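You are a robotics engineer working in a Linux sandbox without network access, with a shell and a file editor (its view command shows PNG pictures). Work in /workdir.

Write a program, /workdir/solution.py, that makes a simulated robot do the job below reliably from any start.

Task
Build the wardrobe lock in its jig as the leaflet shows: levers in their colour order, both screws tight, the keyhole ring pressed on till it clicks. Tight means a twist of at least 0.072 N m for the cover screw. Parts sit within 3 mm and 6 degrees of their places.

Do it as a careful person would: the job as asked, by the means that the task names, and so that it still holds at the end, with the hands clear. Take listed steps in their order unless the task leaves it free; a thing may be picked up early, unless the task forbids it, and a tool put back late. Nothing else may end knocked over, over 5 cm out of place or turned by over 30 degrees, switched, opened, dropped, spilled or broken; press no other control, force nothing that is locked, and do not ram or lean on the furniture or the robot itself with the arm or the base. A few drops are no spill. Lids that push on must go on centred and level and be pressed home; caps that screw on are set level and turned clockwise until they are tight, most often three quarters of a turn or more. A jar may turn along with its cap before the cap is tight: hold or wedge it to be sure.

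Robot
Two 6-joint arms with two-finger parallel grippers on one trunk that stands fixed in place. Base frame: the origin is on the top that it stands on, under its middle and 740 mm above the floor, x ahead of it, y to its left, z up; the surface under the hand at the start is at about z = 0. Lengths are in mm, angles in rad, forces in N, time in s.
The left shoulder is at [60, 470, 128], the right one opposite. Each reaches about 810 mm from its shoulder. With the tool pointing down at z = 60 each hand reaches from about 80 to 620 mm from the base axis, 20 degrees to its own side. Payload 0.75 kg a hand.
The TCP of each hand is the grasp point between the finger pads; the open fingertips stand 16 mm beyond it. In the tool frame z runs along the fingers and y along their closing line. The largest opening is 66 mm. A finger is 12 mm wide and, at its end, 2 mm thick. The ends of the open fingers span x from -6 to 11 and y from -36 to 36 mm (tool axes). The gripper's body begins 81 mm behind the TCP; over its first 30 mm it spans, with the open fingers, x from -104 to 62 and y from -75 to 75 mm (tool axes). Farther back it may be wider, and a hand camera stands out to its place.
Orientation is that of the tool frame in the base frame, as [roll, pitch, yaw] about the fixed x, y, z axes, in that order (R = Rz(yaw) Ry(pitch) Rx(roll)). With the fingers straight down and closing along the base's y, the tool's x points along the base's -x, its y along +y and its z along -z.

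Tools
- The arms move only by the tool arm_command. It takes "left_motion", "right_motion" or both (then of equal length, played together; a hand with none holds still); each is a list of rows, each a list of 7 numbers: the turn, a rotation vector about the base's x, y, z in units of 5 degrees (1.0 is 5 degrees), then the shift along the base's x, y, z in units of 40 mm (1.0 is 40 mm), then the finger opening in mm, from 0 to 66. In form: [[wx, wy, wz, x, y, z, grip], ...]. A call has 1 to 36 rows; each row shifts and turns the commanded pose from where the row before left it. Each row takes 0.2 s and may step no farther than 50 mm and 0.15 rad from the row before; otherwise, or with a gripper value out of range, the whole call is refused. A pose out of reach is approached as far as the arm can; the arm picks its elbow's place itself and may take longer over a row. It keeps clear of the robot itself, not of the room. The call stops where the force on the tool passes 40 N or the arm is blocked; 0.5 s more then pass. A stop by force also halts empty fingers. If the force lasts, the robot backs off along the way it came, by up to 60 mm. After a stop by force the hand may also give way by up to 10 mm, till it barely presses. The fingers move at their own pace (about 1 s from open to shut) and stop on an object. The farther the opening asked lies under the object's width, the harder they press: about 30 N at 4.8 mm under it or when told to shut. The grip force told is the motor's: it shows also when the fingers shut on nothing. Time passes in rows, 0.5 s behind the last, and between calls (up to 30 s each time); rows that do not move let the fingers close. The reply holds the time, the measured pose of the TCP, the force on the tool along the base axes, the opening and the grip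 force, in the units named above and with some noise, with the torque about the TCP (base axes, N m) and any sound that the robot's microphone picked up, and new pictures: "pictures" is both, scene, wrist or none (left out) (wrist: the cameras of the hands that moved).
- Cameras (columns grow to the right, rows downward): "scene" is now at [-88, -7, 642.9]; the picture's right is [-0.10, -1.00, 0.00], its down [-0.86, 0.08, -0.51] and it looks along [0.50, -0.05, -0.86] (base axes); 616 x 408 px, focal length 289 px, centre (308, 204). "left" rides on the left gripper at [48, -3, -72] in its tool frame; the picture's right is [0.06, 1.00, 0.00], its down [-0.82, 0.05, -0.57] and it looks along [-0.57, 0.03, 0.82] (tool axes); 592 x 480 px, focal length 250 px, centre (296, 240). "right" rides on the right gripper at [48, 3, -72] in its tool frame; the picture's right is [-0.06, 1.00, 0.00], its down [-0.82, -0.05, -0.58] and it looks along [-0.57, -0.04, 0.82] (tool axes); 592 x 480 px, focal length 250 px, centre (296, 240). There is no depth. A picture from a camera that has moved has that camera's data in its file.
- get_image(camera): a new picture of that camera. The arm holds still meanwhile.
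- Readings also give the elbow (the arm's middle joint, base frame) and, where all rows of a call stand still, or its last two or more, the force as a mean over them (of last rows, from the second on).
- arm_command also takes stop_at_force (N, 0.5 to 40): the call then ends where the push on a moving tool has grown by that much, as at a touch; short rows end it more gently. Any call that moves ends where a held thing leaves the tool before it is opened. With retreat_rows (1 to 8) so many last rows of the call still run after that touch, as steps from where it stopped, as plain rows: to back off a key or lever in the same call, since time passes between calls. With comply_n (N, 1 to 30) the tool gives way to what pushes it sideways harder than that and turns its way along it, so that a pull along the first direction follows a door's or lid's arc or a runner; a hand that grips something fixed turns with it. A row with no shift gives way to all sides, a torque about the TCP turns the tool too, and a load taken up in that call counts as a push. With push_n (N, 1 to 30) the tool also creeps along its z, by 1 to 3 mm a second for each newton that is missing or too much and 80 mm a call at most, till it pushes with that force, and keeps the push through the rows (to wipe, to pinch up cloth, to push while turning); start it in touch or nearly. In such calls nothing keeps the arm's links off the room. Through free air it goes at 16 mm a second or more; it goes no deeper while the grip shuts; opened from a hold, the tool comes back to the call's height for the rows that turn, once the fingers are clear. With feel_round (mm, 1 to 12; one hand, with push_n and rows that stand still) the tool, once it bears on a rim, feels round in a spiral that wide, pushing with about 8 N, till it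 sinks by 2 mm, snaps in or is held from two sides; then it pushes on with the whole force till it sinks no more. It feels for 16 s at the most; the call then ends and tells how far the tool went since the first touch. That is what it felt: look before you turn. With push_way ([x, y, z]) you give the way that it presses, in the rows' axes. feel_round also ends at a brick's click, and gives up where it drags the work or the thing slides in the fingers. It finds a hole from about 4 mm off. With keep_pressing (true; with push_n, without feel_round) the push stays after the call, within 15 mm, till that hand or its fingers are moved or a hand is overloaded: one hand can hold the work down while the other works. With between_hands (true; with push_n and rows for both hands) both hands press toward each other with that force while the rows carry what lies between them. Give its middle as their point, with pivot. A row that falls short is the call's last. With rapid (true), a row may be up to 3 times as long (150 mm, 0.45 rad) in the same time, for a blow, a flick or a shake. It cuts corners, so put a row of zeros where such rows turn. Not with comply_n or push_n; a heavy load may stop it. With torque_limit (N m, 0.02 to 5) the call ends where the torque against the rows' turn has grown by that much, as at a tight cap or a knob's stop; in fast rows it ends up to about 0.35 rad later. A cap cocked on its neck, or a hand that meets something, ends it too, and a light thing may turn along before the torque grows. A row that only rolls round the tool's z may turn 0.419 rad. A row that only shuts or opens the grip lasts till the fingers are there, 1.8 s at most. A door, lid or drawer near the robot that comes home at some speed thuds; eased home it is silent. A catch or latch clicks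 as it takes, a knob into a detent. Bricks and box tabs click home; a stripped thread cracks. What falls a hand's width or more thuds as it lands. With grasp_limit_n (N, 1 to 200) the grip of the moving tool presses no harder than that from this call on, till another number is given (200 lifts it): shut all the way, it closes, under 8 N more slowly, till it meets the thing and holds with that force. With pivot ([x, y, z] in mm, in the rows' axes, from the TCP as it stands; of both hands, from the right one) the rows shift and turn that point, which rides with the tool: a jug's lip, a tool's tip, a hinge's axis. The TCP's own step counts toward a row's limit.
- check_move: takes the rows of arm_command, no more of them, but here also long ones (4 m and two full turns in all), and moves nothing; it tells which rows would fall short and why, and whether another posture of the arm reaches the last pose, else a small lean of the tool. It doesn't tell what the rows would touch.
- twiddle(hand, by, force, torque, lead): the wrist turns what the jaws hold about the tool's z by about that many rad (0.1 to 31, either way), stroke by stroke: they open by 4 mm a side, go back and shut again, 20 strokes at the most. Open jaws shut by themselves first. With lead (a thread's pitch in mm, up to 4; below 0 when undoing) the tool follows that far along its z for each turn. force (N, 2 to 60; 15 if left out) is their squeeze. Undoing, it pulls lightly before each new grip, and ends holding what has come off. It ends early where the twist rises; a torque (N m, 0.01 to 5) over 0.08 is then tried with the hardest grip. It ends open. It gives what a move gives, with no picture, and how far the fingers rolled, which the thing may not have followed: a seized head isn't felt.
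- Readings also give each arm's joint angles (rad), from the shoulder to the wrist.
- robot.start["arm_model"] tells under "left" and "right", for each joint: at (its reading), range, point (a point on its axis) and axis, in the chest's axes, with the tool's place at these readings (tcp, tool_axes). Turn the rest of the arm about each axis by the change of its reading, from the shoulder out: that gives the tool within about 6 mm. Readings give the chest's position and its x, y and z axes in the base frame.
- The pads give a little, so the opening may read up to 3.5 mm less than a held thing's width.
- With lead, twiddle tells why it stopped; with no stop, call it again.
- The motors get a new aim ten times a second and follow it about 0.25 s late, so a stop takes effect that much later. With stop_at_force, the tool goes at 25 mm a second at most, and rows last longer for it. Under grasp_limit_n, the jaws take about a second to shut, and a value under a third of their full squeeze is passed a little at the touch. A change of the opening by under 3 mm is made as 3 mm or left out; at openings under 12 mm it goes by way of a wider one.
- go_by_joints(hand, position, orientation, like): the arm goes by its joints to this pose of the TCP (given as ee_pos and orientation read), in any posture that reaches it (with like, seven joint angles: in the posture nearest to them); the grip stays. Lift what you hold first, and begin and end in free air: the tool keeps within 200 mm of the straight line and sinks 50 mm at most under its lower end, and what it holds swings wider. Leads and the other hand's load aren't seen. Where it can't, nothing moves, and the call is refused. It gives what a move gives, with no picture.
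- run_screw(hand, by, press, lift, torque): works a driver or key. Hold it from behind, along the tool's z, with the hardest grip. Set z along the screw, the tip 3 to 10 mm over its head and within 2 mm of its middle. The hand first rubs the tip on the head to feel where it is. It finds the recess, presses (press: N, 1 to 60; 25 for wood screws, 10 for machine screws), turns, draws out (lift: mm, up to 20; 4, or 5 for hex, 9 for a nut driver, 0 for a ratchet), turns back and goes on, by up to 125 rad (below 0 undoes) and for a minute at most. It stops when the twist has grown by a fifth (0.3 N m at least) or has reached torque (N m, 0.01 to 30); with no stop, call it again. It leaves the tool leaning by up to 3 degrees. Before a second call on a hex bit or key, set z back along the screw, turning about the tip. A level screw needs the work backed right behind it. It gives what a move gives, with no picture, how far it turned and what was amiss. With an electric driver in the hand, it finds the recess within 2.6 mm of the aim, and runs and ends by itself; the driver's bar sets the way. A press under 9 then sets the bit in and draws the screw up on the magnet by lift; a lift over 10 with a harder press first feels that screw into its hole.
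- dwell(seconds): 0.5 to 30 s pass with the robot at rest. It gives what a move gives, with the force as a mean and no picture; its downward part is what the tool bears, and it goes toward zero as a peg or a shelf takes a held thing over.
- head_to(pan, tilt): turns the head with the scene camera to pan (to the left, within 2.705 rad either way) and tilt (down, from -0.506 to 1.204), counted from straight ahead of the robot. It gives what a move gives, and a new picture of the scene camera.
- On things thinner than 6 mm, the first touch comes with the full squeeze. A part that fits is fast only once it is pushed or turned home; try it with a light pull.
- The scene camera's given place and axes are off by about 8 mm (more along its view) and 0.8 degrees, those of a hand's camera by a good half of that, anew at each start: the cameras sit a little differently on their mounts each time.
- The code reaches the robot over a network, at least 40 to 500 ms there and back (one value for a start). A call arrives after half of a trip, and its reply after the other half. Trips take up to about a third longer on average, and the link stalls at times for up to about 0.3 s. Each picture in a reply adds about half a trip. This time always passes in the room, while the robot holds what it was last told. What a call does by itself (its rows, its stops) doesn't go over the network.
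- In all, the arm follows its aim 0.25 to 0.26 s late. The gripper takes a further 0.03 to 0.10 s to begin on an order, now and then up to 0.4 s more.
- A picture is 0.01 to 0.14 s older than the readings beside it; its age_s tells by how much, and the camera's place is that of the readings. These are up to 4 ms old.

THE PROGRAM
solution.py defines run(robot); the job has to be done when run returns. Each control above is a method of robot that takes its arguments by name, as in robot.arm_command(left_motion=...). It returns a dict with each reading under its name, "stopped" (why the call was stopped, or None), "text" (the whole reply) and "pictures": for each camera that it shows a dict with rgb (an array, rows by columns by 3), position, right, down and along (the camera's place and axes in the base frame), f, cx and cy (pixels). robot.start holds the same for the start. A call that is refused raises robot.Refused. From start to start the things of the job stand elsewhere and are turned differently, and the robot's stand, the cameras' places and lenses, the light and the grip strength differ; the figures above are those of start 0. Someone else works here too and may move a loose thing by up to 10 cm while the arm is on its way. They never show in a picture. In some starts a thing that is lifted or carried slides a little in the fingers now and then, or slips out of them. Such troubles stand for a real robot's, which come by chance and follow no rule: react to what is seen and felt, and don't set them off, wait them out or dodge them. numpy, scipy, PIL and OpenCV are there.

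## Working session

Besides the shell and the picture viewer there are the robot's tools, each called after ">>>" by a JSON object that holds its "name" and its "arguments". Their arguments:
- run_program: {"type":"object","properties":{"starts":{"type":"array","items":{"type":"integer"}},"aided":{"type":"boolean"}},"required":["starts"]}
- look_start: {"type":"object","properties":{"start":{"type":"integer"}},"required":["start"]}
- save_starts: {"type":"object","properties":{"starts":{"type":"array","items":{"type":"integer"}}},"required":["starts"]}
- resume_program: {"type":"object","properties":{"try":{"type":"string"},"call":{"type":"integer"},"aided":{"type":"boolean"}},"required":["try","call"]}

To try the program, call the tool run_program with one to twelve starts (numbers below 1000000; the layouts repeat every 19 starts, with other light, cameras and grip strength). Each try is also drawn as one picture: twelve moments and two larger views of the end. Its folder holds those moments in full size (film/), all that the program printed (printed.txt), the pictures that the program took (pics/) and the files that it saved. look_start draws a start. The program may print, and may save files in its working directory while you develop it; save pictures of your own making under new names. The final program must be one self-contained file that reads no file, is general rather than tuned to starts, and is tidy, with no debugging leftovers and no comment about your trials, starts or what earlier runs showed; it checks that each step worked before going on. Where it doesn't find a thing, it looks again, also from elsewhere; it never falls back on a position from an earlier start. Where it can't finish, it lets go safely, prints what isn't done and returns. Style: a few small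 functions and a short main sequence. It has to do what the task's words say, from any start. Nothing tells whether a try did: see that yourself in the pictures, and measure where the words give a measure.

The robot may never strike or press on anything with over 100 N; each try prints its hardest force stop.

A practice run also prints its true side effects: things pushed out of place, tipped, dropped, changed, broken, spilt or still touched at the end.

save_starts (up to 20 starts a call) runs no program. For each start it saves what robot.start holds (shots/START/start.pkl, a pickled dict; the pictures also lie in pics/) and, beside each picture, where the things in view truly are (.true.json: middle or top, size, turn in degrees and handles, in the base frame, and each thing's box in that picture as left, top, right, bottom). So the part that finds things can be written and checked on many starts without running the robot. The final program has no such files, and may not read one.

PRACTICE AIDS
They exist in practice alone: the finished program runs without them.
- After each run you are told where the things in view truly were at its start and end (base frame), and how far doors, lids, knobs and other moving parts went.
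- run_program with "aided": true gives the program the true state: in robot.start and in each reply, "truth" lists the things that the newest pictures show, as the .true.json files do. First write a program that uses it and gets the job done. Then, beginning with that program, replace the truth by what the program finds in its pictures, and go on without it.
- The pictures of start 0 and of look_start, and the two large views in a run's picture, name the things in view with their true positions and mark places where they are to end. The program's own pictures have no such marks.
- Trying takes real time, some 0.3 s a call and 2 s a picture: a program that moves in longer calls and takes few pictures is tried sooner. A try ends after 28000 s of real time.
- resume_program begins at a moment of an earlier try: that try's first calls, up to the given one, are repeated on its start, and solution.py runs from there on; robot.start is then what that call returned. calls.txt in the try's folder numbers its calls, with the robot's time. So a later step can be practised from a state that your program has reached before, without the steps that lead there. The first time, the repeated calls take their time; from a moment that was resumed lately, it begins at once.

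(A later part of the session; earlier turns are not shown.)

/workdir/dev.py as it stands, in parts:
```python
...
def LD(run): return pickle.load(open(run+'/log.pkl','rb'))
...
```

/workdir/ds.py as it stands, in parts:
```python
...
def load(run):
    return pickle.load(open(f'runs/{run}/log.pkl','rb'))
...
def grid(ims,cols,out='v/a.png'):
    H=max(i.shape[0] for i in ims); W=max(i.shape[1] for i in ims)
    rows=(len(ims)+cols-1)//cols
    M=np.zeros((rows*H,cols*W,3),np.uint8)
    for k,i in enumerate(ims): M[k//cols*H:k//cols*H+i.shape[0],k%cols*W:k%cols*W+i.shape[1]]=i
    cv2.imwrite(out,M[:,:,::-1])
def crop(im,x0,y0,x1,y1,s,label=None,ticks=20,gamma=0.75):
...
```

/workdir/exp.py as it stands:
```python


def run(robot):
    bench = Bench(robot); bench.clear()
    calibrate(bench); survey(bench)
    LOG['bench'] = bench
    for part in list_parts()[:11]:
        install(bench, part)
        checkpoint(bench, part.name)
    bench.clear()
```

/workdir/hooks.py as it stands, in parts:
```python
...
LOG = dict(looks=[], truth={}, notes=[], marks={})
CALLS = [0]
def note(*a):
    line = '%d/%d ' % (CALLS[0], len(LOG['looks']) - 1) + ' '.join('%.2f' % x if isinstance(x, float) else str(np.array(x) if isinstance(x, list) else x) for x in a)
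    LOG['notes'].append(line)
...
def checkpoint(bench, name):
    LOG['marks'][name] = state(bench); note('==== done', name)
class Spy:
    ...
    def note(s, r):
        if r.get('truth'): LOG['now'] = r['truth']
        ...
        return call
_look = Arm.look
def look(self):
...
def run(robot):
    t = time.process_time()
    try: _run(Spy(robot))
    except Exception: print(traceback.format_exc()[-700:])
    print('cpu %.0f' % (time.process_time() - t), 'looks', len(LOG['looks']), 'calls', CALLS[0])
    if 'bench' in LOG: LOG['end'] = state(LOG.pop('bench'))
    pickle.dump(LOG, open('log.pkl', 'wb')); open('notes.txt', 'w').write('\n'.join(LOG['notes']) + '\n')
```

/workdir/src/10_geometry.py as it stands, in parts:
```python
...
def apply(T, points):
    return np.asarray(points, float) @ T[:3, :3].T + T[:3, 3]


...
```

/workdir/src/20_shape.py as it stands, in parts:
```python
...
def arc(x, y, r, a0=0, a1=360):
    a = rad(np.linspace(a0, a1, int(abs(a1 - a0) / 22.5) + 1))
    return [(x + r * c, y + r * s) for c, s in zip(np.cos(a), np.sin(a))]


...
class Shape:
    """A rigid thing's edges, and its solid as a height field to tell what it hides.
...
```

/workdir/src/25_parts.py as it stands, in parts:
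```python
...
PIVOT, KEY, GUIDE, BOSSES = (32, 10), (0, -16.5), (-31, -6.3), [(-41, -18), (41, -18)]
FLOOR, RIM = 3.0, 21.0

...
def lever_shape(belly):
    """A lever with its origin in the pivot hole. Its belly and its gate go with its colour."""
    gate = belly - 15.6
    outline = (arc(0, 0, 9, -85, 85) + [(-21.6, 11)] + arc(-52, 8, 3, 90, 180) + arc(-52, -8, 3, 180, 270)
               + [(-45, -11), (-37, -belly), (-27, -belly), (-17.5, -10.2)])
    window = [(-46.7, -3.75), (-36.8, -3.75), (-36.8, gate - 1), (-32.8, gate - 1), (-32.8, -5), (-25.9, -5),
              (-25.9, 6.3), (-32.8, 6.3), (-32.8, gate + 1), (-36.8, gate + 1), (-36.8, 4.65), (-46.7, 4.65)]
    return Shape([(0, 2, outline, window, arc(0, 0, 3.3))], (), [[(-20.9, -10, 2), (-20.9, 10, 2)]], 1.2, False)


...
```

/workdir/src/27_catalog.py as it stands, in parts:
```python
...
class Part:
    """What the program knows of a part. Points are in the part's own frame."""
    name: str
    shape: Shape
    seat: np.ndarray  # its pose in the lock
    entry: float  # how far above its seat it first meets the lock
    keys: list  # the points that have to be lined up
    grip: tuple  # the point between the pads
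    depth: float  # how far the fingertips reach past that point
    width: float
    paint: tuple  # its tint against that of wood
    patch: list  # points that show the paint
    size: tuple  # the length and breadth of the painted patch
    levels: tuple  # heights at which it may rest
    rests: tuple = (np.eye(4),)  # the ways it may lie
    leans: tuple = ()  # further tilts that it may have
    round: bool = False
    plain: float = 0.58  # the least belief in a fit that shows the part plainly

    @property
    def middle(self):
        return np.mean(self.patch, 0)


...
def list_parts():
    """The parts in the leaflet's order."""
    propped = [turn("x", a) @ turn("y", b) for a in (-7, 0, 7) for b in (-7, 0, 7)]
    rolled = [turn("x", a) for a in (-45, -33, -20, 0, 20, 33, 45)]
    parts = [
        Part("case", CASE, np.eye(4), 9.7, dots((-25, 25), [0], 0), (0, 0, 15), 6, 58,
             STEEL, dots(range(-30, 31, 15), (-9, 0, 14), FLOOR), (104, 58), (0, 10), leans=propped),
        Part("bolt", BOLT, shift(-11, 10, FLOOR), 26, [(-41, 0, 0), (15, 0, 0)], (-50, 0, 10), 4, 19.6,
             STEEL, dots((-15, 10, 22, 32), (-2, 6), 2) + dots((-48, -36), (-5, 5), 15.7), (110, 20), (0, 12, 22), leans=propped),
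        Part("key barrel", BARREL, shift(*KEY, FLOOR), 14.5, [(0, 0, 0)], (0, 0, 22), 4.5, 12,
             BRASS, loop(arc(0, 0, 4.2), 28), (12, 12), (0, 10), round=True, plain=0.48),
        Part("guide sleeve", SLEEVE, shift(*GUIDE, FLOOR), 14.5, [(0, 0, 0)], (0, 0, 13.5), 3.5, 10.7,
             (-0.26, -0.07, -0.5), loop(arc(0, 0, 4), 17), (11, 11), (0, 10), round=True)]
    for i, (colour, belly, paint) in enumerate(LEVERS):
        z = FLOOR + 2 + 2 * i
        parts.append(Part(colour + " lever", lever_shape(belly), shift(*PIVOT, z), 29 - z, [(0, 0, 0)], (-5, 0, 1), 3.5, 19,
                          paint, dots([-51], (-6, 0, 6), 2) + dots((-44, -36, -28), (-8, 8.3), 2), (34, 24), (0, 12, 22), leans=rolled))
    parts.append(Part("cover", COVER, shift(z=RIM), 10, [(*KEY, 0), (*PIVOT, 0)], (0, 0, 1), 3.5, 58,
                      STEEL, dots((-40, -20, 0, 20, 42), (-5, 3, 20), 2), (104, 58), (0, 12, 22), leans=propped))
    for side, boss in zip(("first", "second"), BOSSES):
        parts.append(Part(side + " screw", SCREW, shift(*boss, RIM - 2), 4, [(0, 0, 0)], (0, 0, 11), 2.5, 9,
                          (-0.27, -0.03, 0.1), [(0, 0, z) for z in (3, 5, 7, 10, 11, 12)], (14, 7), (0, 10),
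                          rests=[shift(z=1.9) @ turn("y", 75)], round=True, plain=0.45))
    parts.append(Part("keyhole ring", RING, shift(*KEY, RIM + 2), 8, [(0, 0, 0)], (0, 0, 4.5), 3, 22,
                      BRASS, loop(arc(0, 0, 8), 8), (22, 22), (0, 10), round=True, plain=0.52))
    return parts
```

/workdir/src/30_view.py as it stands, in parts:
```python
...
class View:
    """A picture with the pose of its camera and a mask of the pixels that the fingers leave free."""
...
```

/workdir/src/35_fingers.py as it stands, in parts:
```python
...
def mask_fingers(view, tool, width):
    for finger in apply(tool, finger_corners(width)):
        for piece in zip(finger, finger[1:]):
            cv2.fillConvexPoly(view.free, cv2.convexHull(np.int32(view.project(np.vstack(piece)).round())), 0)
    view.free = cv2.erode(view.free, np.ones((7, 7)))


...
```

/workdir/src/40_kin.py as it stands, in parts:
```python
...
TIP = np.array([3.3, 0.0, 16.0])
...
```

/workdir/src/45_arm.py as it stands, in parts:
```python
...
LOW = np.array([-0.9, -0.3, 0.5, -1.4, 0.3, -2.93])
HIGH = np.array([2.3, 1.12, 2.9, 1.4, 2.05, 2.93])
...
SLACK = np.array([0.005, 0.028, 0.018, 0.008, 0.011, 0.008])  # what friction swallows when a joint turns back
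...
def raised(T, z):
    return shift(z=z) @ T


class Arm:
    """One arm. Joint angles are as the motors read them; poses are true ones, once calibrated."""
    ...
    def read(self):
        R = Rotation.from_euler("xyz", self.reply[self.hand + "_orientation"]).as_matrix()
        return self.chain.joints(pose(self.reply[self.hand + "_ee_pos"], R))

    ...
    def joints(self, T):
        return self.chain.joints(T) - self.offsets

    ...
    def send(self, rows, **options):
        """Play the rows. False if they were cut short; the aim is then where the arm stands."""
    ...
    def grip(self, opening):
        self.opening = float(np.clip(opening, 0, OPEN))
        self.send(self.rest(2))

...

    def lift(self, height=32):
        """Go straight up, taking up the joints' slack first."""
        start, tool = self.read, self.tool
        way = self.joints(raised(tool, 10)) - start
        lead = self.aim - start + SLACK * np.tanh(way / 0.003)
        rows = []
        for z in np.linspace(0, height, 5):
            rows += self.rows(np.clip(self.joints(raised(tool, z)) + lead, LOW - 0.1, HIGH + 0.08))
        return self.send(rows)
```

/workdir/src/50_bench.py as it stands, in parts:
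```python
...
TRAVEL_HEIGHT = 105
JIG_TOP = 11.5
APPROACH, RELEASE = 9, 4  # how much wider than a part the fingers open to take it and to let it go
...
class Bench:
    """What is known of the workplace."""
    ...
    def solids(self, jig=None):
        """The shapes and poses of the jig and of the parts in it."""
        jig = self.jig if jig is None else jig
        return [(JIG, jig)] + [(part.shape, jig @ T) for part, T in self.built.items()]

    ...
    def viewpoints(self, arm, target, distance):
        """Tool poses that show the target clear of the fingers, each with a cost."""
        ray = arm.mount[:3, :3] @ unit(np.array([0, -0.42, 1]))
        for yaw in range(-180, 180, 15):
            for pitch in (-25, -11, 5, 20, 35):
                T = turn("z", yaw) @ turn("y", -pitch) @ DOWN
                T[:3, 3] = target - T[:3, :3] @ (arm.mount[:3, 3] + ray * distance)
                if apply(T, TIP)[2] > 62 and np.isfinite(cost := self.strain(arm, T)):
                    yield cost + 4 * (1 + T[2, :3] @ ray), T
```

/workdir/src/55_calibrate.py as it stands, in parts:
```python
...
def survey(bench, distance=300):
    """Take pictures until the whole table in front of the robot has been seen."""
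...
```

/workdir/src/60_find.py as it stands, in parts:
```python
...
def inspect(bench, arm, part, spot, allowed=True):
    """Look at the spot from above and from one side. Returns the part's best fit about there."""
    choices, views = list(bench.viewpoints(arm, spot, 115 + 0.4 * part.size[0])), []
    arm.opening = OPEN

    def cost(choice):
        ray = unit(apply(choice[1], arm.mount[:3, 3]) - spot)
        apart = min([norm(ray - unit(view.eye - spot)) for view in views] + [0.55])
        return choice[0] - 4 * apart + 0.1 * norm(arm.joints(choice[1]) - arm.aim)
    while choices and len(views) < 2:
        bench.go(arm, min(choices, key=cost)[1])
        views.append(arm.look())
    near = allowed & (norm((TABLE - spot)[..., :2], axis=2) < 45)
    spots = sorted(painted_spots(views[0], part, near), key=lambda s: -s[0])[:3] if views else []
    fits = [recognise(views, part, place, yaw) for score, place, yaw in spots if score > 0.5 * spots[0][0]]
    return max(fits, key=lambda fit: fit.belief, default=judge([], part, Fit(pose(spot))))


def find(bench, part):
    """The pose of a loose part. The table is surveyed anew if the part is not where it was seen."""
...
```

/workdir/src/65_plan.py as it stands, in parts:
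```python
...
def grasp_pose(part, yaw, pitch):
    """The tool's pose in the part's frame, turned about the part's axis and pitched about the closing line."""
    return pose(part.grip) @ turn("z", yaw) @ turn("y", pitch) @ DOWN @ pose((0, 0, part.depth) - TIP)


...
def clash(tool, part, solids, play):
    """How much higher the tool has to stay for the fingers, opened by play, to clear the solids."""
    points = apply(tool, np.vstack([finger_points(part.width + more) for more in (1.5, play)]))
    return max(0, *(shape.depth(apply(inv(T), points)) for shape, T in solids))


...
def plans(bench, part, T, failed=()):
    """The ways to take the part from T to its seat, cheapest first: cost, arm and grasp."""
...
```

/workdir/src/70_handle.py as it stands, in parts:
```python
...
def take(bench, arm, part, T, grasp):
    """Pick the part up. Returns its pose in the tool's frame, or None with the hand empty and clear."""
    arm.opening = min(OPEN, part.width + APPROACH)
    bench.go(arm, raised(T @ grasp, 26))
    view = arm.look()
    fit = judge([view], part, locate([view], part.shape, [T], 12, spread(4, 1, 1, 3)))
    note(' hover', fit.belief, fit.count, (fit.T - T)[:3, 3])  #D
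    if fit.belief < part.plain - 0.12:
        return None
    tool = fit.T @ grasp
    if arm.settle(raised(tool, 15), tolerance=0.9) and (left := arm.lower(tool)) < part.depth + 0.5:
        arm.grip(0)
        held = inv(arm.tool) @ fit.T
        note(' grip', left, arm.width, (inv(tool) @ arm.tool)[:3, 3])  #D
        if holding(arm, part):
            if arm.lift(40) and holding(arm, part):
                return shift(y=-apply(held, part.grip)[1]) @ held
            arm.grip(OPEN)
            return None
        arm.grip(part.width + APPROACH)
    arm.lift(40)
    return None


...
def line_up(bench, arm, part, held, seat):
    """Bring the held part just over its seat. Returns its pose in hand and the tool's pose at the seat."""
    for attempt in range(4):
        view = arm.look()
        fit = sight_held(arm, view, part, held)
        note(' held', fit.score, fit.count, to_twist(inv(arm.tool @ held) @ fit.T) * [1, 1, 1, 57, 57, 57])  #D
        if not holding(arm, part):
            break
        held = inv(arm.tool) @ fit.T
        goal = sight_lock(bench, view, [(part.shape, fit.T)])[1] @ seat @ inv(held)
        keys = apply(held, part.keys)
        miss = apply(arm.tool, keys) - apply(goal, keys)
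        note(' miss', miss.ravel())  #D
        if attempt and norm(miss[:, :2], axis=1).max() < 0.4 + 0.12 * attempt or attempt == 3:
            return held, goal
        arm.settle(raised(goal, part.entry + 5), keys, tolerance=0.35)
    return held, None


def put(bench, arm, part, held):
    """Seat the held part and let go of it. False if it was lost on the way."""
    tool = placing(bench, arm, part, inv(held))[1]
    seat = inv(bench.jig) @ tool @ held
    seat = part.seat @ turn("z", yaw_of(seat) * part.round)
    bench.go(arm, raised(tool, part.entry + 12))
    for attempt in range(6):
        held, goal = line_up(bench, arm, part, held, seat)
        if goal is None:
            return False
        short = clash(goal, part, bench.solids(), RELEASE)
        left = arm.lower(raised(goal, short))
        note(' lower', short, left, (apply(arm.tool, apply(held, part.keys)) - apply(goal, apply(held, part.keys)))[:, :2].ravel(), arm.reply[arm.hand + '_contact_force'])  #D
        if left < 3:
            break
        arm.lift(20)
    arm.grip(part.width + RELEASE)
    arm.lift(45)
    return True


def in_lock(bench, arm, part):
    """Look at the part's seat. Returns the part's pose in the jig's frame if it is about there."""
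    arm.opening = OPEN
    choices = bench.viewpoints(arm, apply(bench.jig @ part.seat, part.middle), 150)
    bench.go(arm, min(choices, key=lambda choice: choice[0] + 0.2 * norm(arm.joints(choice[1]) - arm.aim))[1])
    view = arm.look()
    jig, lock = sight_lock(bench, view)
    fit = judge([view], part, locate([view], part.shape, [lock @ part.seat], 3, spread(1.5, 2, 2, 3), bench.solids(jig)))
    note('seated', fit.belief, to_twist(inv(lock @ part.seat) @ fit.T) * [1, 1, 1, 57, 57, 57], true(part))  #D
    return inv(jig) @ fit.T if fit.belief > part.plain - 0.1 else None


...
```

>>> {"name": "run_program", "arguments": {"starts": [3,4], "aided": true}}

```text
start 3: the program ran to its end; ended at 728 s after 235 calls; force stops 0; side effects: none; picture: runs/014_start3/film.png
truly, at the start (base frame, mm): lock case middle [214.0, -266.0, 27.0], turned 90.0 degrees; lock bolt middle [313.0, -239.0, 31.0], turned -90.0 degrees; guide sleeve middle [155.0, 87.0, 9.0], turned 66.0 degrees; key barrel middle [328.0, 73.0, 14.0], turned 80.0 degrees; red lock lever middle [352.0, 250.0, 23.0], turned -90.0 degrees; white lock lever middle [233.0, 178.0, 23.0], turned -93.0 degrees; blue lock lever middle [293.0, 250.0, 23.0], turned -89.0 degrees; purple lock lever middle [352.0, 158.0, 23.0], turned -90.0 degrees; green lock lever middle [230.0, 258.0, 23.0], turned -90.0 degrees; black lock lever middle [295.0, 169.0, 23.0], turned -89.0 degrees; lock cover middle [388.0, -247.0, 23.0], turned -90.0 degrees; cover screw middle [462.0, -295.0, 4.0], turned -47.0 degrees; keyhole ring middle [442.0, -14.0, 4.0], turned 49.0 degrees; lock leaflet middle [582.0, -30.0, 133.0], turned -90.0 degrees; cross screwdriver middle [378.0, -397.0, 15.0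], turned 26.0 degrees; new spring middle [243.0, 510.0, 20.0], turned -90.0 degrees
truly, at the end (base frame, mm): lock case middle [253.0, -29.0, 27.0], turned -90.0 degrees; lock bolt middle [263.0, -18.0, 24.0], turned -90.0 degrees; guide sleeve middle [155.0, 87.0, 9.0], turned 66.0 degrees; key barrel middle [237.0, -29.0, 29.0], turned 77.0 degrees; red lock lever middle [352.0, 250.0, 23.0], turned -90.0 degrees; white lock lever middle [233.0, 178.0, 23.0], turned -93.0 degrees; blue lock lever middle [293.0, 250.0, 23.0], turned -89.0 degrees; purple lock lever middle [352.0, 158.0, 23.0], turned -90.0 degrees; green lock lever middle [230.0, 258.0, 23.0], turned -90.0 degrees; black lock lever middle [295.0, 169.0, 23.0], turned -89.0 degrees; lock cover middle [388.0, -247.0, 23.0], turned -90.0 degrees; keyhole ring middle [442.0, -14.0, 4.0], turned 49.0 degrees; cross screwdriver middle [378.0, -397.0, 15.0], turned 26.0 degrees; lock leaflet middle [582.0, -30.0, 133.0], turned -90.0 degrees
Traceback (most recent call last):
  File "solution.py", line 1306, in run
    try: _run(Spy(robot))
         ~~~~^^^^^^^^^^^^
  File "solution.py", line 1259, in run
    install(bench, part)
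    ~~~~~~~^^^^^^^^^^^^^
  File "solution.py", line 1240, in install
    T = find(bench, part)
  File "solution.py", line 1063, in find
    raise Unfinished(f"the {part.name} was not found")
<run_path>.Unfinished: the guide sleeve was not found

cpu 65 looks 80 calls 235

start 4: the program ran to its end; ended at 808 s after 264 calls; force stops 0; side effects: none; picture: runs/014_start4/film.png
truly, at the start (base frame, mm): lock case middle [90.0, -142.0, 21.0], turned 14.0 degrees; lock bolt middle [227.0, -188.0, 21.0], turned -83.0 degrees; guide sleeve middle [73.0, 222.0, 9.0], turned 141.0 degrees; key barrel middle [276.0, -42.0, 14.0], turned 150.0 degrees; red lock lever middle [301.0, 308.0, 23.0], turned -90.0 degrees; white lock lever middle [182.0, 208.0, 23.0], turned -90.0 degrees; blue lock lever middle [240.0, 308.0, 23.0], turned -90.0 degrees; purple lock lever middle [301.0, 223.0, 23.0], turned -92.0 degrees; green lock lever middle [182.0, 302.0, 23.0], turned -86.0 degrees; black lock lever middle [241.0, 208.0, 23.0], turned -90.0 degrees; lock cover middle [338.0, -190.0, 23.0], turned -90.0 degrees; cover screw middle [360.0, 75.0, 4.0], turned -166.0 degrees; cover screw middle [282.0, 120.0, 4.0], turned -22.0 degrees; keyhole ring middle [280.0, 11.0, 4.0], turned -79.0 degrees; lock leaflet middle [503.0, 42.0, 133.0], turned -86.0 degrees; cross screwdriver middle [336.0, -294.0, 15.0], turned 3.0 degrees
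truly, at the end (base frame, mm): lock case middle [203.0, 20.0, 27.0], turned -90.0 degrees; lock bolt middle [213.0, 32.0, 24.0], turned -89.0 degrees; guide sleeve middle [73.0, 222.0, 9.0], turned 141.0 degrees; key barrel middle [276.0, -42.0, 14.0], turned 150.0 degrees; red lock lever middle [301.0, 308.0, 23.0], turned -90.0 degrees; white lock lever middle [182.0, 208.0, 23.0], turned -90.0 degrees; blue lock lever middle [240.0, 308.0, 23.0], turned -90.0 degrees; purple lock lever middle [301.0, 223.0, 23.0], turned -92.0 degrees; green lock lever middle [182.0, 302.0, 23.0], turned -86.0 degrees; black lock lever middle [241.0, 208.0, 23.0], turned -90.0 degrees; lock cover middle [338.0, -190.0, 23.0], turned -90.0 degrees; keyhole ring middle [280.0, 11.0, 4.0], turned -79.0 degrees; cross screwdriver middle [336.0, -294.0, 15.0], turned 3.0 degrees; new spring middle [193.0, 560.0, 20.0], turned -90.0 degrees; lock leaflet middle [503.0, 42.0, 133.0], turned -86.0 degrees; latch tongue middle [243.0, 740.0, 87.0], turned -90.0 degrees
Traceback (most recent call last):
  File "solution.py", line 1306, in run
    try: _run(Spy(robot))
         ~~~~^^^^^^^^^^^^
  File "solution.py", line 1259, in run
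    install(bench, part)
    ~~~~~~~^^^^^^^^^^^^^
  File "solution.py", line 1240, in install
    T = find(bench, part)
  File "solution.py", line 1063, in find
    raise Unfinished(f"the {part.name} was not found")
<run_path>.Unfinished: the key barrel was not found

cpu 59 looks 92 calls 264
```

```bash
cd /workdir && cat runs/014_start3/notes.txt; grep -E "inspect|seated|lower" runs/014_start4/notes.txt
```

```text
59/21 inspect case 0.84 0.73 [ 0.3 -0.3 -0.8]
59/21  plan right 0.59 8.00
61/22  hover 0.81 646 [0.1 0.7 0.9]
62/22   settle 1 [-0.7 -0.2  0.4]
64/22  grip 0.19 57.10 [-0.2 -0.2  0.2]
67/23  held 0.82 610 [-0.5 -0.1 -1.   0.1  0.1 -0.1]
67/23  miss [-0.5 -1.9 15.3 -1.  -1.8 15.7]
71/23   settle 4 [-0.1  0.2  0.3]
72/24  held 0.82 610 [ 0.   0.  -0.   0.1 -0.  -0. ]
72/24  miss [-0.6  0.5 15.5 -0.4  0.5 15. ]
78/24   settle 6 [-0.  -0.3 -0. ]
79/25  held 0.82 610 [-0. -0. -0. -0. -0.  0.]
79/25  miss [ 0.6  0.3 14.4  0.5  0.3 14.8]
85/25   settle 6 [-0.1  0.1  0.8]
86/26  held 0.82 610 [-0.  0. -0. -0.  0. -0.]
86/26  miss [-0.6 -0.3 16.3 -0.6 -0.3 15.9]
88/26  lower 0 0.28 [0.4 0.1 0.5 0.1] [0.8 0.3 7.8]
92/27 seated 0.84 [-0.2  0.8 -0.5 -0.1  0.1 -0.1] [([253, -29, 27], -90, 0)]
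92/27 ==== done case
96/29 inspect bolt 0.75 0.47 [188.5  63.3 -18. ]
100/31 inspect bolt 0.73 0.72 [ 0.1 -0.5 -1.1]
100/31  plan right 0.04 -0.00
102/32  hover 0.61 176 [-0.2  0.8  0.2]
104/32   settle 2 [-0.3 -0.3 -0.3]
106/32  grip -0.45 19.30 [0.6 0.9 0.5]
109/33  held 0.75 137 [ 0.2  0.6  0.6  0.8 -0.5  0.6]
109/33  miss [-1.2 -2.  33.9 -0.6 -2.  34.7]
112/33   settle 3 [-0.   0.3 -1.6]
113/34  held 0.75 138 [ 0. -0.  0.  0. -0.  0.]
113/34  miss [-0.3 -0.1 28.9 -0.1 -0.1 29.2]
117/34  lower 0 0.70 [-0.2  0.1 -0.3  0.1] [ 2.2  7.1 13.3]
121/35 seated 0.86 [-0.7  0.2  0.9  0.8 -1.4 -0.5] [([263, -18, 24], -90, 0)]
121/35 ==== done bolt
126/37 inspect key barrel 0.74 0.73 [-0.1 -0.1 -1. ]
126/37  plan left 0.01 -0.00
128/38  hover 0.77 110 [ 0.4 -0.   0. ]
129/38   settle 1 [-0.3 -0.1  0.4]
131/38  grip 0.72 10.90 [-0.4 -0.6 -0.4]
134/39  held 0.70 58 [ 0.  -0.4 -0.  -0.1 -0.1  0.1]
134/39  miss [-1.1 -1.3 25.5]
138/39   settle 4 [-0.1 -0.3  0.9]
139/40  held 0.74 59 [ 0.1  0.3  0.1  0.4 -0.5 -0.1]
139/40  miss [ 0.2 -0.2 19.8]
141/40  lower 0 0.37 [0.2 0.4] [ 0.4 -4.2  4.9]
145/41 seated 0.81 [-0.   0.1 -0.6  0.2 -0.4  0. ] [([237, -29, 29], 77, 0)]
145/41 ==== done key barrel
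145/41 inspect guide sleeve 0.69 0.00 [ 0.7  0.8 16.3]
145/41 inspect guide sleeve 0.49 0.00 [145.5 107.8  16.9]
167/50 inspect guide sleeve 0.65 0.00 [ 0.5 -0.3 16.8]
171/52 inspect guide sleeve 0.47 0.23 [132.2  86.3   9.6]
175/54 inspect guide sleeve 0.34 0.21 [240.3  59.7  -1. ]
197/63 inspect guide sleeve 0.67 0.00 [ 0.5 -0.1 16.6]
197/63 inspect guide sleeve 0.38 0.00 [ 305.4 -441.    16.7]
197/63 inspect guide sleeve 0.34 0.00 [238.7  58.1  16.4]
197/63 inspect guide sleeve 0.36 0.00 [-50.8 273.9  16.2]
231/77 inspect guide sleeve 0.76 0.00 [ 0.8 -0.2 16.5]
231/77 inspect guide sleeve 0.45 0.00 [ 296.7 -380.1   16.5]
235/79 inspect guide sleeve 0.33 0.23 [34.5 59.7  0.7]
235/79 inspect guide sleeve 0.34 0.00 [240.5  76.8  16.7]
235/79 inspect guide sleeve 0.35 0.00 [ 238.  -406.8   26.5]
65/23 inspect case 0.85 0.86 [1.9 0.3 0. ]
84/26  lower 0 -0.37 [ 0.6 -0.3  0.8 -0.3] [0.6 3.7 5.2]
88/27 seated 0.85 [-0.2  0.7 -0.5  0.2  0.   0.2] [([203, 20, 27], -90, 0)]
92/29 inspect bolt 0.86 0.77 [ 2.2  0.6 -0.1]
98/32 inspect bolt 0.86 0.72 [ 1.8  1.  -1.2]
137/37  lower 1.72 0.48 [-0.1  0.5  0.2  0.5] [ 4.1 15.2  2.7]
141/38 seated 0.78 [-0.9 -0.   1.2 -0.1 -0.4  0.3] [([213, 32, 24], -89, 0)]
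141/38 inspect key barrel 0.82 0.00 [ 1.9  0.6 27.6]
146/40 inspect key barrel 0.51 0.27 [-86.7 317.1  -0.6]
172/50 inspect key barrel 0.85 0.00 [ 0.8 -0.8 28. ]
176/52 inspect key barrel 0.54 0.32 [-31.8 224.3  -1.4]
180/54 inspect key barrel 0.52 0.32 [ 30.2 241.2   9.8]
206/65 inspect key barrel 0.81 0.00 [ 0.5  0.2 27.9]
210/67 inspect key barrel 0.48 0.36 [-90.6 224.4  -0.6]
214/69 inspect key barrel 0.45 0.34 [ 25.6 239.6  10.5]
218/71 inspect key barrel 0.43 0.31 [-86.6 317.8  -0.3]
248/83 inspect key barrel 0.79 0.00 [ 1.7  0.3 27.8]
252/85 inspect key barrel 0.41 0.40 [-28.5 224.8   8.4]
256/87 inspect key barrel 0.41 0.35 [-88.7 225.3   0.5]
260/89 inspect key barrel 0.41 0.29 [ 25.5 239.9   9.3]
264/91 inspect key barrel 0.42 0.33 [ 26.8 327.    9.9]
```

```bash
cd /workdir && python - <<'E'
s=open('src/60_find.py').read()
s=s.replace("115 + 0.4 * part.size[0]","150")
open('src/60_find.py','w').write(s)
s=open('src/50_bench.py').read()
s=s.replace("apply(T, TIP)[2] > 62","apply(T, TIP)[2] > 54")
open('src/50_bench.py','w').write(s)
s=open('src/70_handle.py').read()
s=s.replace("< 0.4 + 0.12 * attempt or","< part.play * (1 + 0.3 * attempt) or").replace("tolerance=0.35)","tolerance=0.9 * part.play)")
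open('src/70_handle.py','w').write(s)
s=open('src/27_catalog.py').read()
s=s.replace("    round: bool = False\n","    round: bool = False\n    play: float = 0.4  # how well it has to be lined up\n").replace("(104, 58), (0, 10), leans=propped)","(104, 58), (0, 10), leans=propped, play=0.8)")
open('src/27_catalog.py','w').write(s)
s=open('hooks.py').read()
s=s.replace("_look = Arm.look",'''def restore(robot, run, mark, parts):
    L = pickle.load(open('/workdir/runs/%s/log.pkl' % run, 'rb')); S = L['marks'][mark]
    b = Bench(SimpleNamespace(start=L['start'])); b.robot = robot; b.jig, b.leaflets = S['jig'], S['leaflets']
    LOG['start'] = L['start']; CALLS[0] = S['call']
    for a, (a.offsets, a.mount, a.aim, a.opening) in [(a, x) for a, x in zip(b.arms, S['arms'])]: a.robot, a.reply = robot, robot.start
    b.built = {p: S['built'][p.name] for p in parts if p.name in S['built']}
    for i in S['views']:
        l = L['looks'][i]; LOG['looks'].append(l)
        v = View(dict(rgb=cv2.imdecode(l['jpg'], 1), f=l['f'], cx=296, cy=240, right=[1, 0, 0], down=[0, 1, 0], along=[0, 0, 1], position=[0, 0, 0]), l['camera'])
        mask_fingers(v, l['tool'], l['width']); v.index = len(LOG['looks']) - 1; b.views.append(v)
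    return b
_look = Arm.look''').replace("    t = time.process_time()\n","    t = time.process_time(); LOG['start'] = robot.start\n").replace("traceback.format_exc()[-700:]","traceback.format_exc()[-400:]")
open('hooks.py','w').write(s)
E
./build.sh exp.py hooks.py
```

```text
1322 solution.py
```

>>> {"name": "run_program", "arguments": {"starts": [3,4], "aided": true}}

```text
start 3: the program ran to its end; ended at 717 s after 269 calls; force stops 0; side effects: none; picture: runs/015_start3/film.png
truly, at the start (base frame, mm): lock case middle [214.0, -266.0, 27.0], turned 90.0 degrees; lock bolt middle [313.0, -239.0, 31.0], turned -90.0 degrees; guide sleeve middle [155.0, 87.0, 9.0], turned 66.0 degrees; key barrel middle [328.0, 73.0, 14.0], turned 80.0 degrees; red lock lever middle [352.0, 250.0, 23.0], turned -90.0 degrees; white lock lever middle [233.0, 178.0, 23.0], turned -93.0 degrees; blue lock lever middle [293.0, 250.0, 23.0], turned -89.0 degrees; purple lock lever middle [352.0, 158.0, 23.0], turned -90.0 degrees; green lock lever middle [230.0, 258.0, 23.0], turned -90.0 degrees; black lock lever middle [295.0, 169.0, 23.0], turned -89.0 degrees; lock cover middle [388.0, -247.0, 23.0], turned -90.0 degrees; cover screw middle [462.0, -295.0, 4.0], turned -47.0 degrees; keyhole ring middle [442.0, -14.0, 4.0], turned 49.0 degrees; lock leaflet middle [582.0, -30.0, 133.0], turned -90.0 degrees; cross screwdriver middle [378.0, -397.0, 15.0], turned 26.0 degrees; new spring middle [243.0, 510.0, 20.0], turned -90.0 degrees
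truly, at the end (base frame, mm): lock case middle [253.0, -30.0, 27.0], turned -89.0 degrees; lock bolt middle [262.0, -20.0, 24.0], turned -89.0 degrees; guide sleeve middle [246.0, 1.0, 24.0], turned 29.0 degrees; key barrel middle [236.0, -30.0, 29.0], turned 72.0 degrees; white lock lever middle [233.0, 178.0, 23.0], turned -93.0 degrees; blue lock lever middle [293.0, 250.0, 23.0], turned -89.0 degrees; green lock lever middle [230.0, 258.0, 23.0], turned -90.0 degrees; black lock lever middle [295.0, 169.0, 23.0], turned -89.0 degrees; lock cover middle [388.0, -247.0, 23.0], turned -90.0 degrees; cover screw middle [89.0, -188.0, 4.0], turned -134.0 degrees; cross screwdriver middle [378.0, -397.0, 15.0], turned 26.0 degrees; lock leaflet middle [582.0, -30.0, 133.0], turned -90.0 degrees
Traceback (most recent call last):
  File "solution.py", line 1318, in run
    try: _run(Spy(robot))
         ~~~~^^^^^^^^^^^^
  File "solution.py", line 1260, in run
    install(bench, part)
    ~~~~~~~^^^^^^^^^^^^^
  File "solution.py", line 1251, in install
    raise Unfinished('debug')
<run_path>.Unfinished: debug

cpu 57 looks 72 calls 269

start 4: the program ran to its end; ended at 1093 s after 422 calls; force stops 0; side effects: none; picture: runs/015_start4/film.png
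truly, at the start (base frame, mm): lock case middle [90.0, -142.0, 21.0], turned 14.0 degrees; lock bolt middle [227.0, -188.0, 21.0], turned -83.0 degrees; guide sleeve middle [73.0, 222.0, 9.0], turned 141.0 degrees; key barrel middle [276.0, -42.0, 14.0], turned 150.0 degrees; red lock lever middle [301.0, 308.0, 23.0], turned -90.0 degrees; white lock lever middle [182.0, 208.0, 23.0], turned -90.0 degrees; blue lock lever middle [240.0, 308.0, 23.0], turned -90.0 degrees; purple lock lever middle [301.0, 223.0, 23.0], turned -92.0 degrees; green lock lever middle [182.0, 302.0, 23.0], turned -86.0 degrees; black lock lever middle [241.0, 208.0, 23.0], turned -90.0 degrees; lock cover middle [338.0, -190.0, 23.0], turned -90.0 degrees; cover screw middle [360.0, 75.0, 4.0], turned -166.0 degrees; cover screw middle [282.0, 120.0, 4.0], turned -22.0 degrees; keyhole ring middle [280.0, 11.0, 4.0], turned -79.0 degrees; lock leaflet middle [503.0, 42.0, 133.0], turned -86.0 degrees; cross screwdriver middle [336.0, -294.0, 15.0], turned 3.0 degrees
truly, at the end (base frame, mm): lock case middle [204.0, 20.0, 27.0], turned -90.0 degrees; lock bolt middle [214.0, 33.0, 24.0], turned -90.0 degrees; guide sleeve middle [197.0, 51.0, 24.0], turned 168.0 degrees; key barrel middle [187.0, 20.0, 29.0], turned 104.0 degrees; red lock lever middle [212.0, 11.0, 19.0], turned -90.0 degrees; blue lock lever middle [211.0, 11.0, 24.0], turned -90.0 degrees; green lock lever middle [211.0, 11.0, 29.0], turned -90.0 degrees; black lock lever middle [211.0, 11.0, 31.0], turned -89.0 degrees; lock cover middle [202.0, 20.0, 34.0], turned -89.0 degrees; keyhole ring middle [280.0, 11.0, 4.0], turned -79.0 degrees; cross screwdriver middle [336.0, -294.0, 15.0], turned 3.0 degrees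; new spring middle [193.0, 560.0, 20.0], turned -90.0 degrees; handle leaflet middle [532.0, 740.0, 133.0], turned -90.0 degrees; lock leaflet middle [503.0, 42.0, 133.0], turned -86.0 degrees
cpu 71 looks 97 calls 422
```

```bash
cd /workdir && sed -n '/done key barrel/,$p' runs/015_start3/notes.txt | grep -v settle; echo; grep -E "seated|lower|grip|!!|\)\)|done" runs/015_start4/notes.txt | cut -c1-130
```

```text
248/65 ==== done key barrel
252/67 inspect guide sleeve 0.65 0.77 [ 0.5 -0.2 -0.9]
252/67  plan left 1.13 -0.00
254/68  hover 0.88 70 [-0.1 -0.1 -0.3]
258/68  grip -0.67 9.80 [1.  0.3 1.4]
261/69  held 0.61 31 [ 0.1 -0.1  0.  -0.3 -0.1 -0. ]
261/69  miss [-0.   1.3 23.4]
263/70  held 0.61 32 [-0.  -0.   0.   0.   0.2 -0. ]
263/70  miss [-0.1  0.1 18.7]
265/70  lower 8.89 -0.62 [ 0.4 -0.4] [ 0.9 -3.6  5.4]
269/71 seated 0.48 [-0.4 -0.4  0.1  0.1 -0.1  0. ] [([246, 1, 24], 29, 0)]

73/24  grip -0.96 57.10 [0.4 0.  1.2]
84/26  lower 0 -0.06 [0.3 0.1 0.3 0.1] [0.2 4.4 5.8]
88/27 seated 0.84 [-0.1  0.5 -0.5  0.1 -0.  -0.1] [([203, 20, 27], -90, 0)]
88/27 ==== done case
97/30  grip 0.43 19.20 [-0.2 -0.5  0.4]
130/34  lower 0.33 0.68 [-0.2  2.2 -0.2  2.2] [ 2.8 10.6 14. ]
134/35 seated 0.80 [-2.1  0.1  1.3  1.  -0.3 -0. ] [([213, 32, 24], -90, 0)]
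134/35 ==== done bolt
144/38  grip -0.83 10.80 [-0.3 -0.7  1.7]
168/41  lower 0 0.10 [-0.  -0.7] [0.7 3.2 7.3]
172/42 seated 0.42 [-0.1 -0.4  0.4 -0.5  0.2 -0.1] [([187, 19, 29], 104, 0)]
172/42 ==== done key barrel
183/45  grip -1.24 9.70 [-0.1 -0.9  1.5]
194/47  lower 3.24 -0.12 [0.3 0. ] [-0.4 -3.7  5. ]
198/48 seated 0.64 [-0.1 -0.2  0.2 -0.1  0.3 -0. ] [([197, 52, 24], 167, 0)]
198/48 ==== done guide sleeve
210/51  grip -0.51 18.50 [0.6 0.  0.9]
232/55  lower 11.13 -0.95 [1.1 0.3] [-0.4  0.2  4.6]
236/56 seated 0.80 [-0.1  0.2  1.  -0.2 -0.2 -0.6] [([212, 11, 19], -90, 0)]
236/56 ==== done red lever
245/59  grip 0.67 18.40 [ 0.1  1.8 -0.1]
271/63  lower 12.46 0.25 [ 0.3 -0.4] [ 0.5 -1.8  5.2]
275/64 seated 0.83 [-0.3  0.5  1.6 -0.  -0.4 -1.1] [([214, 11, 22], -90, 0)]
275/64 ==== done white lever
287/67  grip 0.29 18.50 [ 0.9  0.8 -0. ]
300/69  lower 8.27 -0.40 [0.4 0.4] [ 0.3 -3.2  5.4]
304/70 seated 0.75 [-0.2 -0.1  2.2  0.  -1.3 -1. ] [([210, 11, 24], -91, 0)]
304/70 ==== done blue lever
314/73  grip 0.67 18.50 [ 0.2 -0.9  0.4]
334/76  lower 7.81 0.08 [ 0.7 -0.5] [ 0.5 -1.2  5. ]
338/77 seated 0.81 [ 0.7 -0.1  1.2  0.2 -1.8 -0.8] [([212, 11, 26], -90, 0)]
338/77 ==== done purple lever
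349/80  grip -1.18 18.50 [ 0.7 -1.1  1.7]
355/82  lower 8.24 0.40 [-0.1  0.1] [ 0.5 -2.7  5.3]
359/83 seated 0.84 [ 0.1 -0.4  2.9 -0.2 -1.3 -0.2] [([210, 11, 29], -90, 0)]
359/83 ==== done green lever
370/86  grip -1.67 18.40 [-0.   0.   2.6]
376/88  lower 7.01 0.60 [-0.1  0.4] [-0.2 -1.2  4.3]
380/89 seated 0.80 [ 0.1 -0.1  2.7 -0.  -0.8  0.5] [([211, 11, 31], -89, 0)]
380/89 ==== done black lever
390/92  grip -0.32 56.00 [0.5 1.7 2.3]
417/95  lower 10.72 0.60 [-0.4  0.4 -0.5  0.2] [1.1 3.6 6.2]
421/96 seated 0.82 [ 0.3 -0.8 -0.2 -0.2  0.2  1.6] [([202, 20, 34], -89, 0)]
421/96 ==== done cover
```

```bash
cd /workdir && sed -n '/done bolt/,/done key barrel/p' runs/015_start3/notes.txt | grep -v settle | cut -c1-150; cat >> dev.py <<'E'
def bench_of(run,mark='end'):
    L=LD('/workdir/runs/'+run); S=L['end'] if mark=='end' else L['marks'][mark]; P={p.name:p for p in list_parts()}
    b=Bench(SimpleNamespace(start=L['start'])); b.jig,b.leaflets=S['jig'],S['leaflets']
    for a,x in zip(b.arms,S['arms']): a.offsets,a.mount,a.aim,a.opening=x
    b.built={P[n]:T for n,T in S['built'].items()}
    return b,L,P
def show(run,idx,cols=4,s=.8,box=None):
    L=LD('/workdir/runs/'+run); ims=[]
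    for i in idx:
        im=cv2.imdecode(L['looks'][i]['jpg'],1); x0,y0,x1,y1=box or (0,0,592,480)
        ims.append(crop(im,x0,y0,x1,y1,s,i,0))
    return ims
E
cat > t2.py <<'E'
from dev import *
grid(show('015_start3',[69,71],box=(150,30,450,330),s=1.5)+show('015_start4',[34,42,55,89,95,96],box=(150,30,450,330),s=1.5),4)
b,L,P=bench_of('015_start4','black lever')
tool=b.jig@P['cover'].seat@grasp_pose(P['cover'],0,0)
for s in b.solids(): print(round(clash(tool,P['cover'],[s],4),1),end=' ')
E
python t2.py; grep -A12 "done black" runs/015_start4/notes.txt
```

```text
190/46 ==== done bolt
195/48 inspect key barrel 0.54 0.33 [-94.1 159.    0.3]
199/50 inspect key barrel 0.46 0.30 [-31.4  69.8  -0.3]
223/60 inspect key barrel 0.64 0.70 [ 0.5  0.  -0.7]
223/60  plan left 0.02 -0.00
225/61  hover 0.72 110 [ 0.2 -0.5 -0.1]
228/61  grip 0.52 10.80 [ 1.2  1.3 -0. ]
231/62  held 0.71 56 [-0.2  0.2  0.  -0.3 -0.1 -0. ]
231/62  miss [ 0.6  1.4 25.1]
237/63  held 0.74 56 [-0.3 -0.4  0.1 -0.7  0.4  0. ]
237/63  miss [-0.1 -0.5 18.2]
242/64  held 0.79 55 [ 0.1  0.1  0.3  0.2 -0.2 -0.1]
242/64  miss [ 0.1  0.2 20.4]
244/64  lower 0.61 -0.25 [0.3 0.4] [-3.1  5.8  4.1]
248/65 seated 0.83 [ 0.5  0.2 -0.9 -0.1 -0.4  0. ] [([237, -30, 29], 72, 0)]
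248/65 ==== done key barrel
0 2.1 0 0 0 0 0 0 0 0 0 380/89 ==== done black lever
385/91 inspect cover 0.97 0.87 [ 2.4  0.4 -0.5]
385/91  plan right 0.68 -0.00
387/92  hover 0.86 272 [-0.1 -0.1  0.1]
388/92   settle 1 [-0.6 -0.1  0.6]
390/92  grip -0.32 56.00 [0.5 1.7 2.3]
393/93  held 0.82 243 [-0.3  0.5  3.1  4.6 -2.1  0.4]
393/93  miss [-1.  -0.8 20.6 -1.  -0.6 24. ]
403/93   settle 10 [ 0.9  0.6 -0.8]
404/94  held 0.79 243 [0.1 0.2 0.2 0.2 0.2 0.1]
404/94  miss [ 0.9  0.2 14.2  1.   0.3 14.3]
413/94   settle 9 [-0.3 -0.3  0.5]
414/95  held 0.82 243 [-0.   0.   0.1  0.2  0.1  0.1]
```

View /workdir/v/a.png

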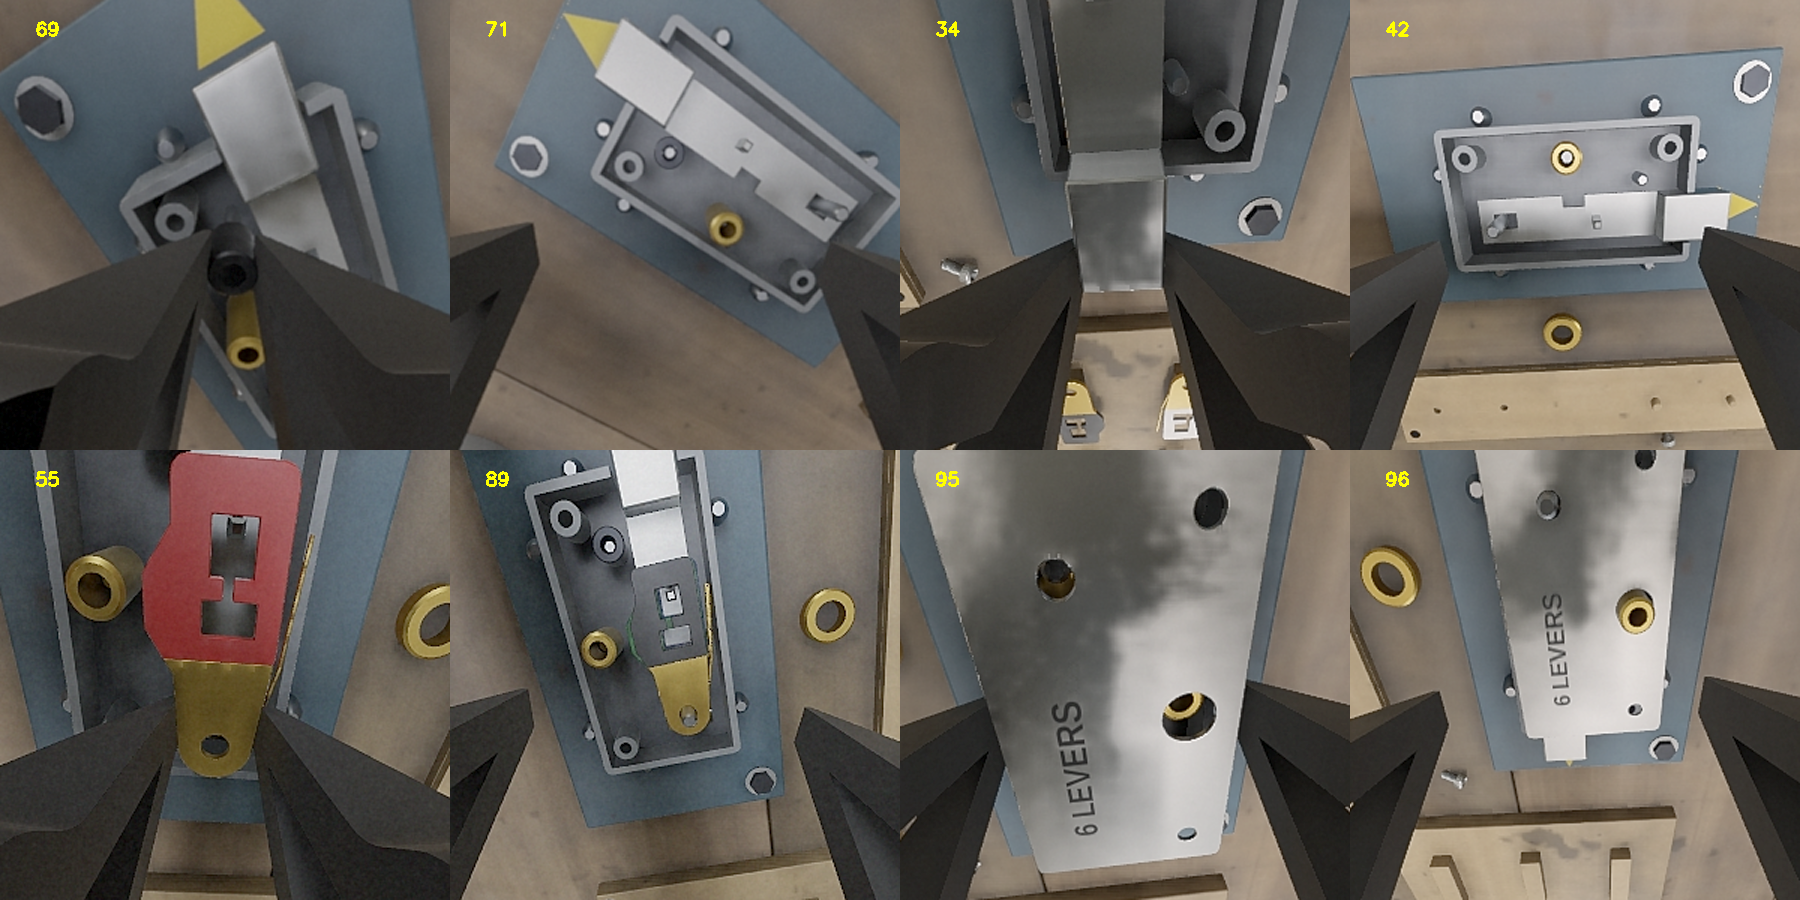

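```bash
cd /workdir && python - <<'E'
s=open('src/25_parts.py').read()
s=s.replace("Shape([(0, 2, outline, window, arc(0, 0, 3.3))], (), [[(-20.9, -10, 2), (-20.9, 10, 2)]], 1.2, False)","Shape([(0, LEAF, outline, window, arc(0, 0, 3.3))], (), [[(-20.9, -10, LEAF), (-20.9, 10, LEAF)]], 1.2, False)")
s=s.replace("FLOOR, RIM = 3.0, 21.0","FLOOR, RIM, LEAF = 3.0, 21.0, 2.4")
open('src/25_parts.py','w').write(s)
s=open('src/27_catalog.py').read()
s=s.replace("z = FLOOR + 2 + 2 * i","z = FLOOR + LEAF * (i + 1)").replace("(-5, 0, 1), 3.5, 19","(-5, 0, 1.2), 3, 19").replace("(0, 0, 1), 3.5, 58","(0, 0, 1), 3, 58")
open('src/27_catalog.py','w').write(s)
s=open('src/50_bench.py').read()
s=s.replace("JIG_TOP = 11.5","JIG_TOP = 12")
open('src/50_bench.py','w').write(s)
s=open('src/45_arm.py').read()
i=s.index("    def lift(")
s=s[:i]+'''    def slack(self, share):
        """The lead of the aim that takes up so much of the joints' friction on the way up."""
        way = np.tanh((self.joints(raised(self.tool, 10)) - self.read) / 0.003)
        return share * SLACK * way + (1 - way ** 2) * (self.aim - self.read)

    def rest_on_friction(self):
        """Stop pulling downward, so that a jolt does not let the hand sink."""
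        self.send(self.rows(self.read + self.slack(0.5)))

    def lift(self, height=32):
        """Go straight up, taking up the joints' slack first."""
        tool, lead, rows = self.tool, self.slack(1), []
        for z in np.linspace(0, height, 5):
            rows += self.rows(np.clip(self.joints(raised(tool, z)) + lead, LOW - 0.1, HIGH + 0.08))
        return self.send(rows)
'''
open('src/45_arm.py','w').write(s)
s=open('src/70_handle.py').read()
s=s.replace("        arm.grip(0)\n","        arm.rest_on_friction()\n        arm.grip(0)\n").replace("    arm.grip(part.width + RELEASE)\n","    arm.rest_on_friction()\n    arm.grip(part.width + RELEASE)\n")
s=s.replace("note('seated', fit.belief,","note('seated', fit.score, fit.belief,")
open('src/70_handle.py','w').write(s)
E
cat > exp.py <<'E'


def run(robot):
    parts = list_parts()
    bench = restore(robot, '015_start4', 'cover', parts); LOG['bench'] = bench
    survey(bench); checkpoint(bench, 'survey')
    part = parts[11]
    T = find(bench, part)
    cost, arm, grasp = plans(bench, part, T)[0]
    note(' plan', arm.hand, cost, np.degrees(np.arcsin(grasp[2, 0])))
    held = take(bench, arm, part, T, grasp)
    checkpoint(bench, 'taken'); LOG['held'] = held
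    put(bench, arm, part, held)
    in_lock(bench, arm, part); checkpoint(bench, 'put')
E
./build.sh exp.py hooks.py; tail -2 runs/015_start4/calls.txt | cut -c1-200
```

```text
1334 solution.py
421 1087.6 s get_image
422 1092.5 s arm_command
```

>>> {"name": "resume_program", "arguments": {"try": "015_start4", "call": 421, "aided": true}}

```text
start 4: the program ran to its end; ended at 1089 s after 1 calls; force stops 0; side effects: none; picture: runs/016_start4/film.png
truly, at the start (base frame, mm): lock case middle [90.0, -142.0, 21.0], turned 14.0 degrees; lock bolt middle [227.0, -188.0, 21.0], turned -83.0 degrees; guide sleeve middle [73.0, 222.0, 9.0], turned 141.0 degrees; key barrel middle [276.0, -42.0, 14.0], turned 150.0 degrees; red lock lever middle [301.0, 308.0, 23.0], turned -90.0 degrees; white lock lever middle [182.0, 208.0, 23.0], turned -90.0 degrees; blue lock lever middle [240.0, 308.0, 23.0], turned -90.0 degrees; purple lock lever middle [301.0, 223.0, 23.0], turned -92.0 degrees; green lock lever middle [182.0, 302.0, 23.0], turned -86.0 degrees; black lock lever middle [241.0, 208.0, 23.0], turned -90.0 degrees; lock cover middle [338.0, -190.0, 23.0], turned -90.0 degrees; cover screw middle [360.0, 75.0, 4.0], turned -166.0 degrees; cover screw middle [282.0, 120.0, 4.0], turned -22.0 degrees; keyhole ring middle [280.0, 11.0, 4.0], turned -79.0 degrees; lock leaflet middle [503.0, 42.0, 133.0], turned -86.0 degrees; cross screwdriver middle [336.0, -294.0, 15.0], turned 3.0 degrees
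truly, at the end (base frame, mm): lock case middle [204.0, 20.0, 27.0], turned -90.0 degrees; lock bolt middle [214.0, 33.0, 24.0], turned -90.0 degrees; key barrel middle [187.0, 20.0, 29.0], turned 104.0 degrees; red lock lever middle [212.0, 11.0, 19.0], turned -90.0 degrees; blue lock lever middle [211.0, 11.0, 24.0], turned -90.0 degrees; purple lock lever middle [212.0, 11.0, 26.0], turned -90.0 degrees; black lock lever middle [211.0, 11.0, 31.0], turned -89.0 degrees; lock cover middle [202.0, 20.0, 34.0], turned -89.0 degrees; cover screw middle [360.0, 75.0, 4.0], turned -166.0 degrees; cover screw middle [282.0, 120.0, 4.0], turned -22.0 degrees; keyhole ring middle [280.0, 11.0, 4.0], turned -79.0 degrees; lock leaflet middle [503.0, 42.0, 133.0], turned -86.0 degrees; new spring middle [193.0, 560.0, 20.0], turned -90.0 degrees; cross screwdriver middle [336.0, -294.0, 15.0], turned 3.0 degrees; handle leaflet middle [532.0, 740.0, 133.0], turned -90.0 degrees
^^^^^
  File "solution.py", line 1266, in run
    survey(bench); checkpoint(bench, 'survey')
    ~~~~~~^^^^^^^
  File "solution.py", line 950, in survey
    probe, choices = arm.view(), []
                     ~~~~~~~~^^
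  File "solution.py", line 703, in view
    view = View(self.picture, self.tool @ self.mount)
                ^^^^^^^^^^^^
AttributeError: 'Arm' object has no attribute 'picture'

cpu 0 looks 10 calls 422
```

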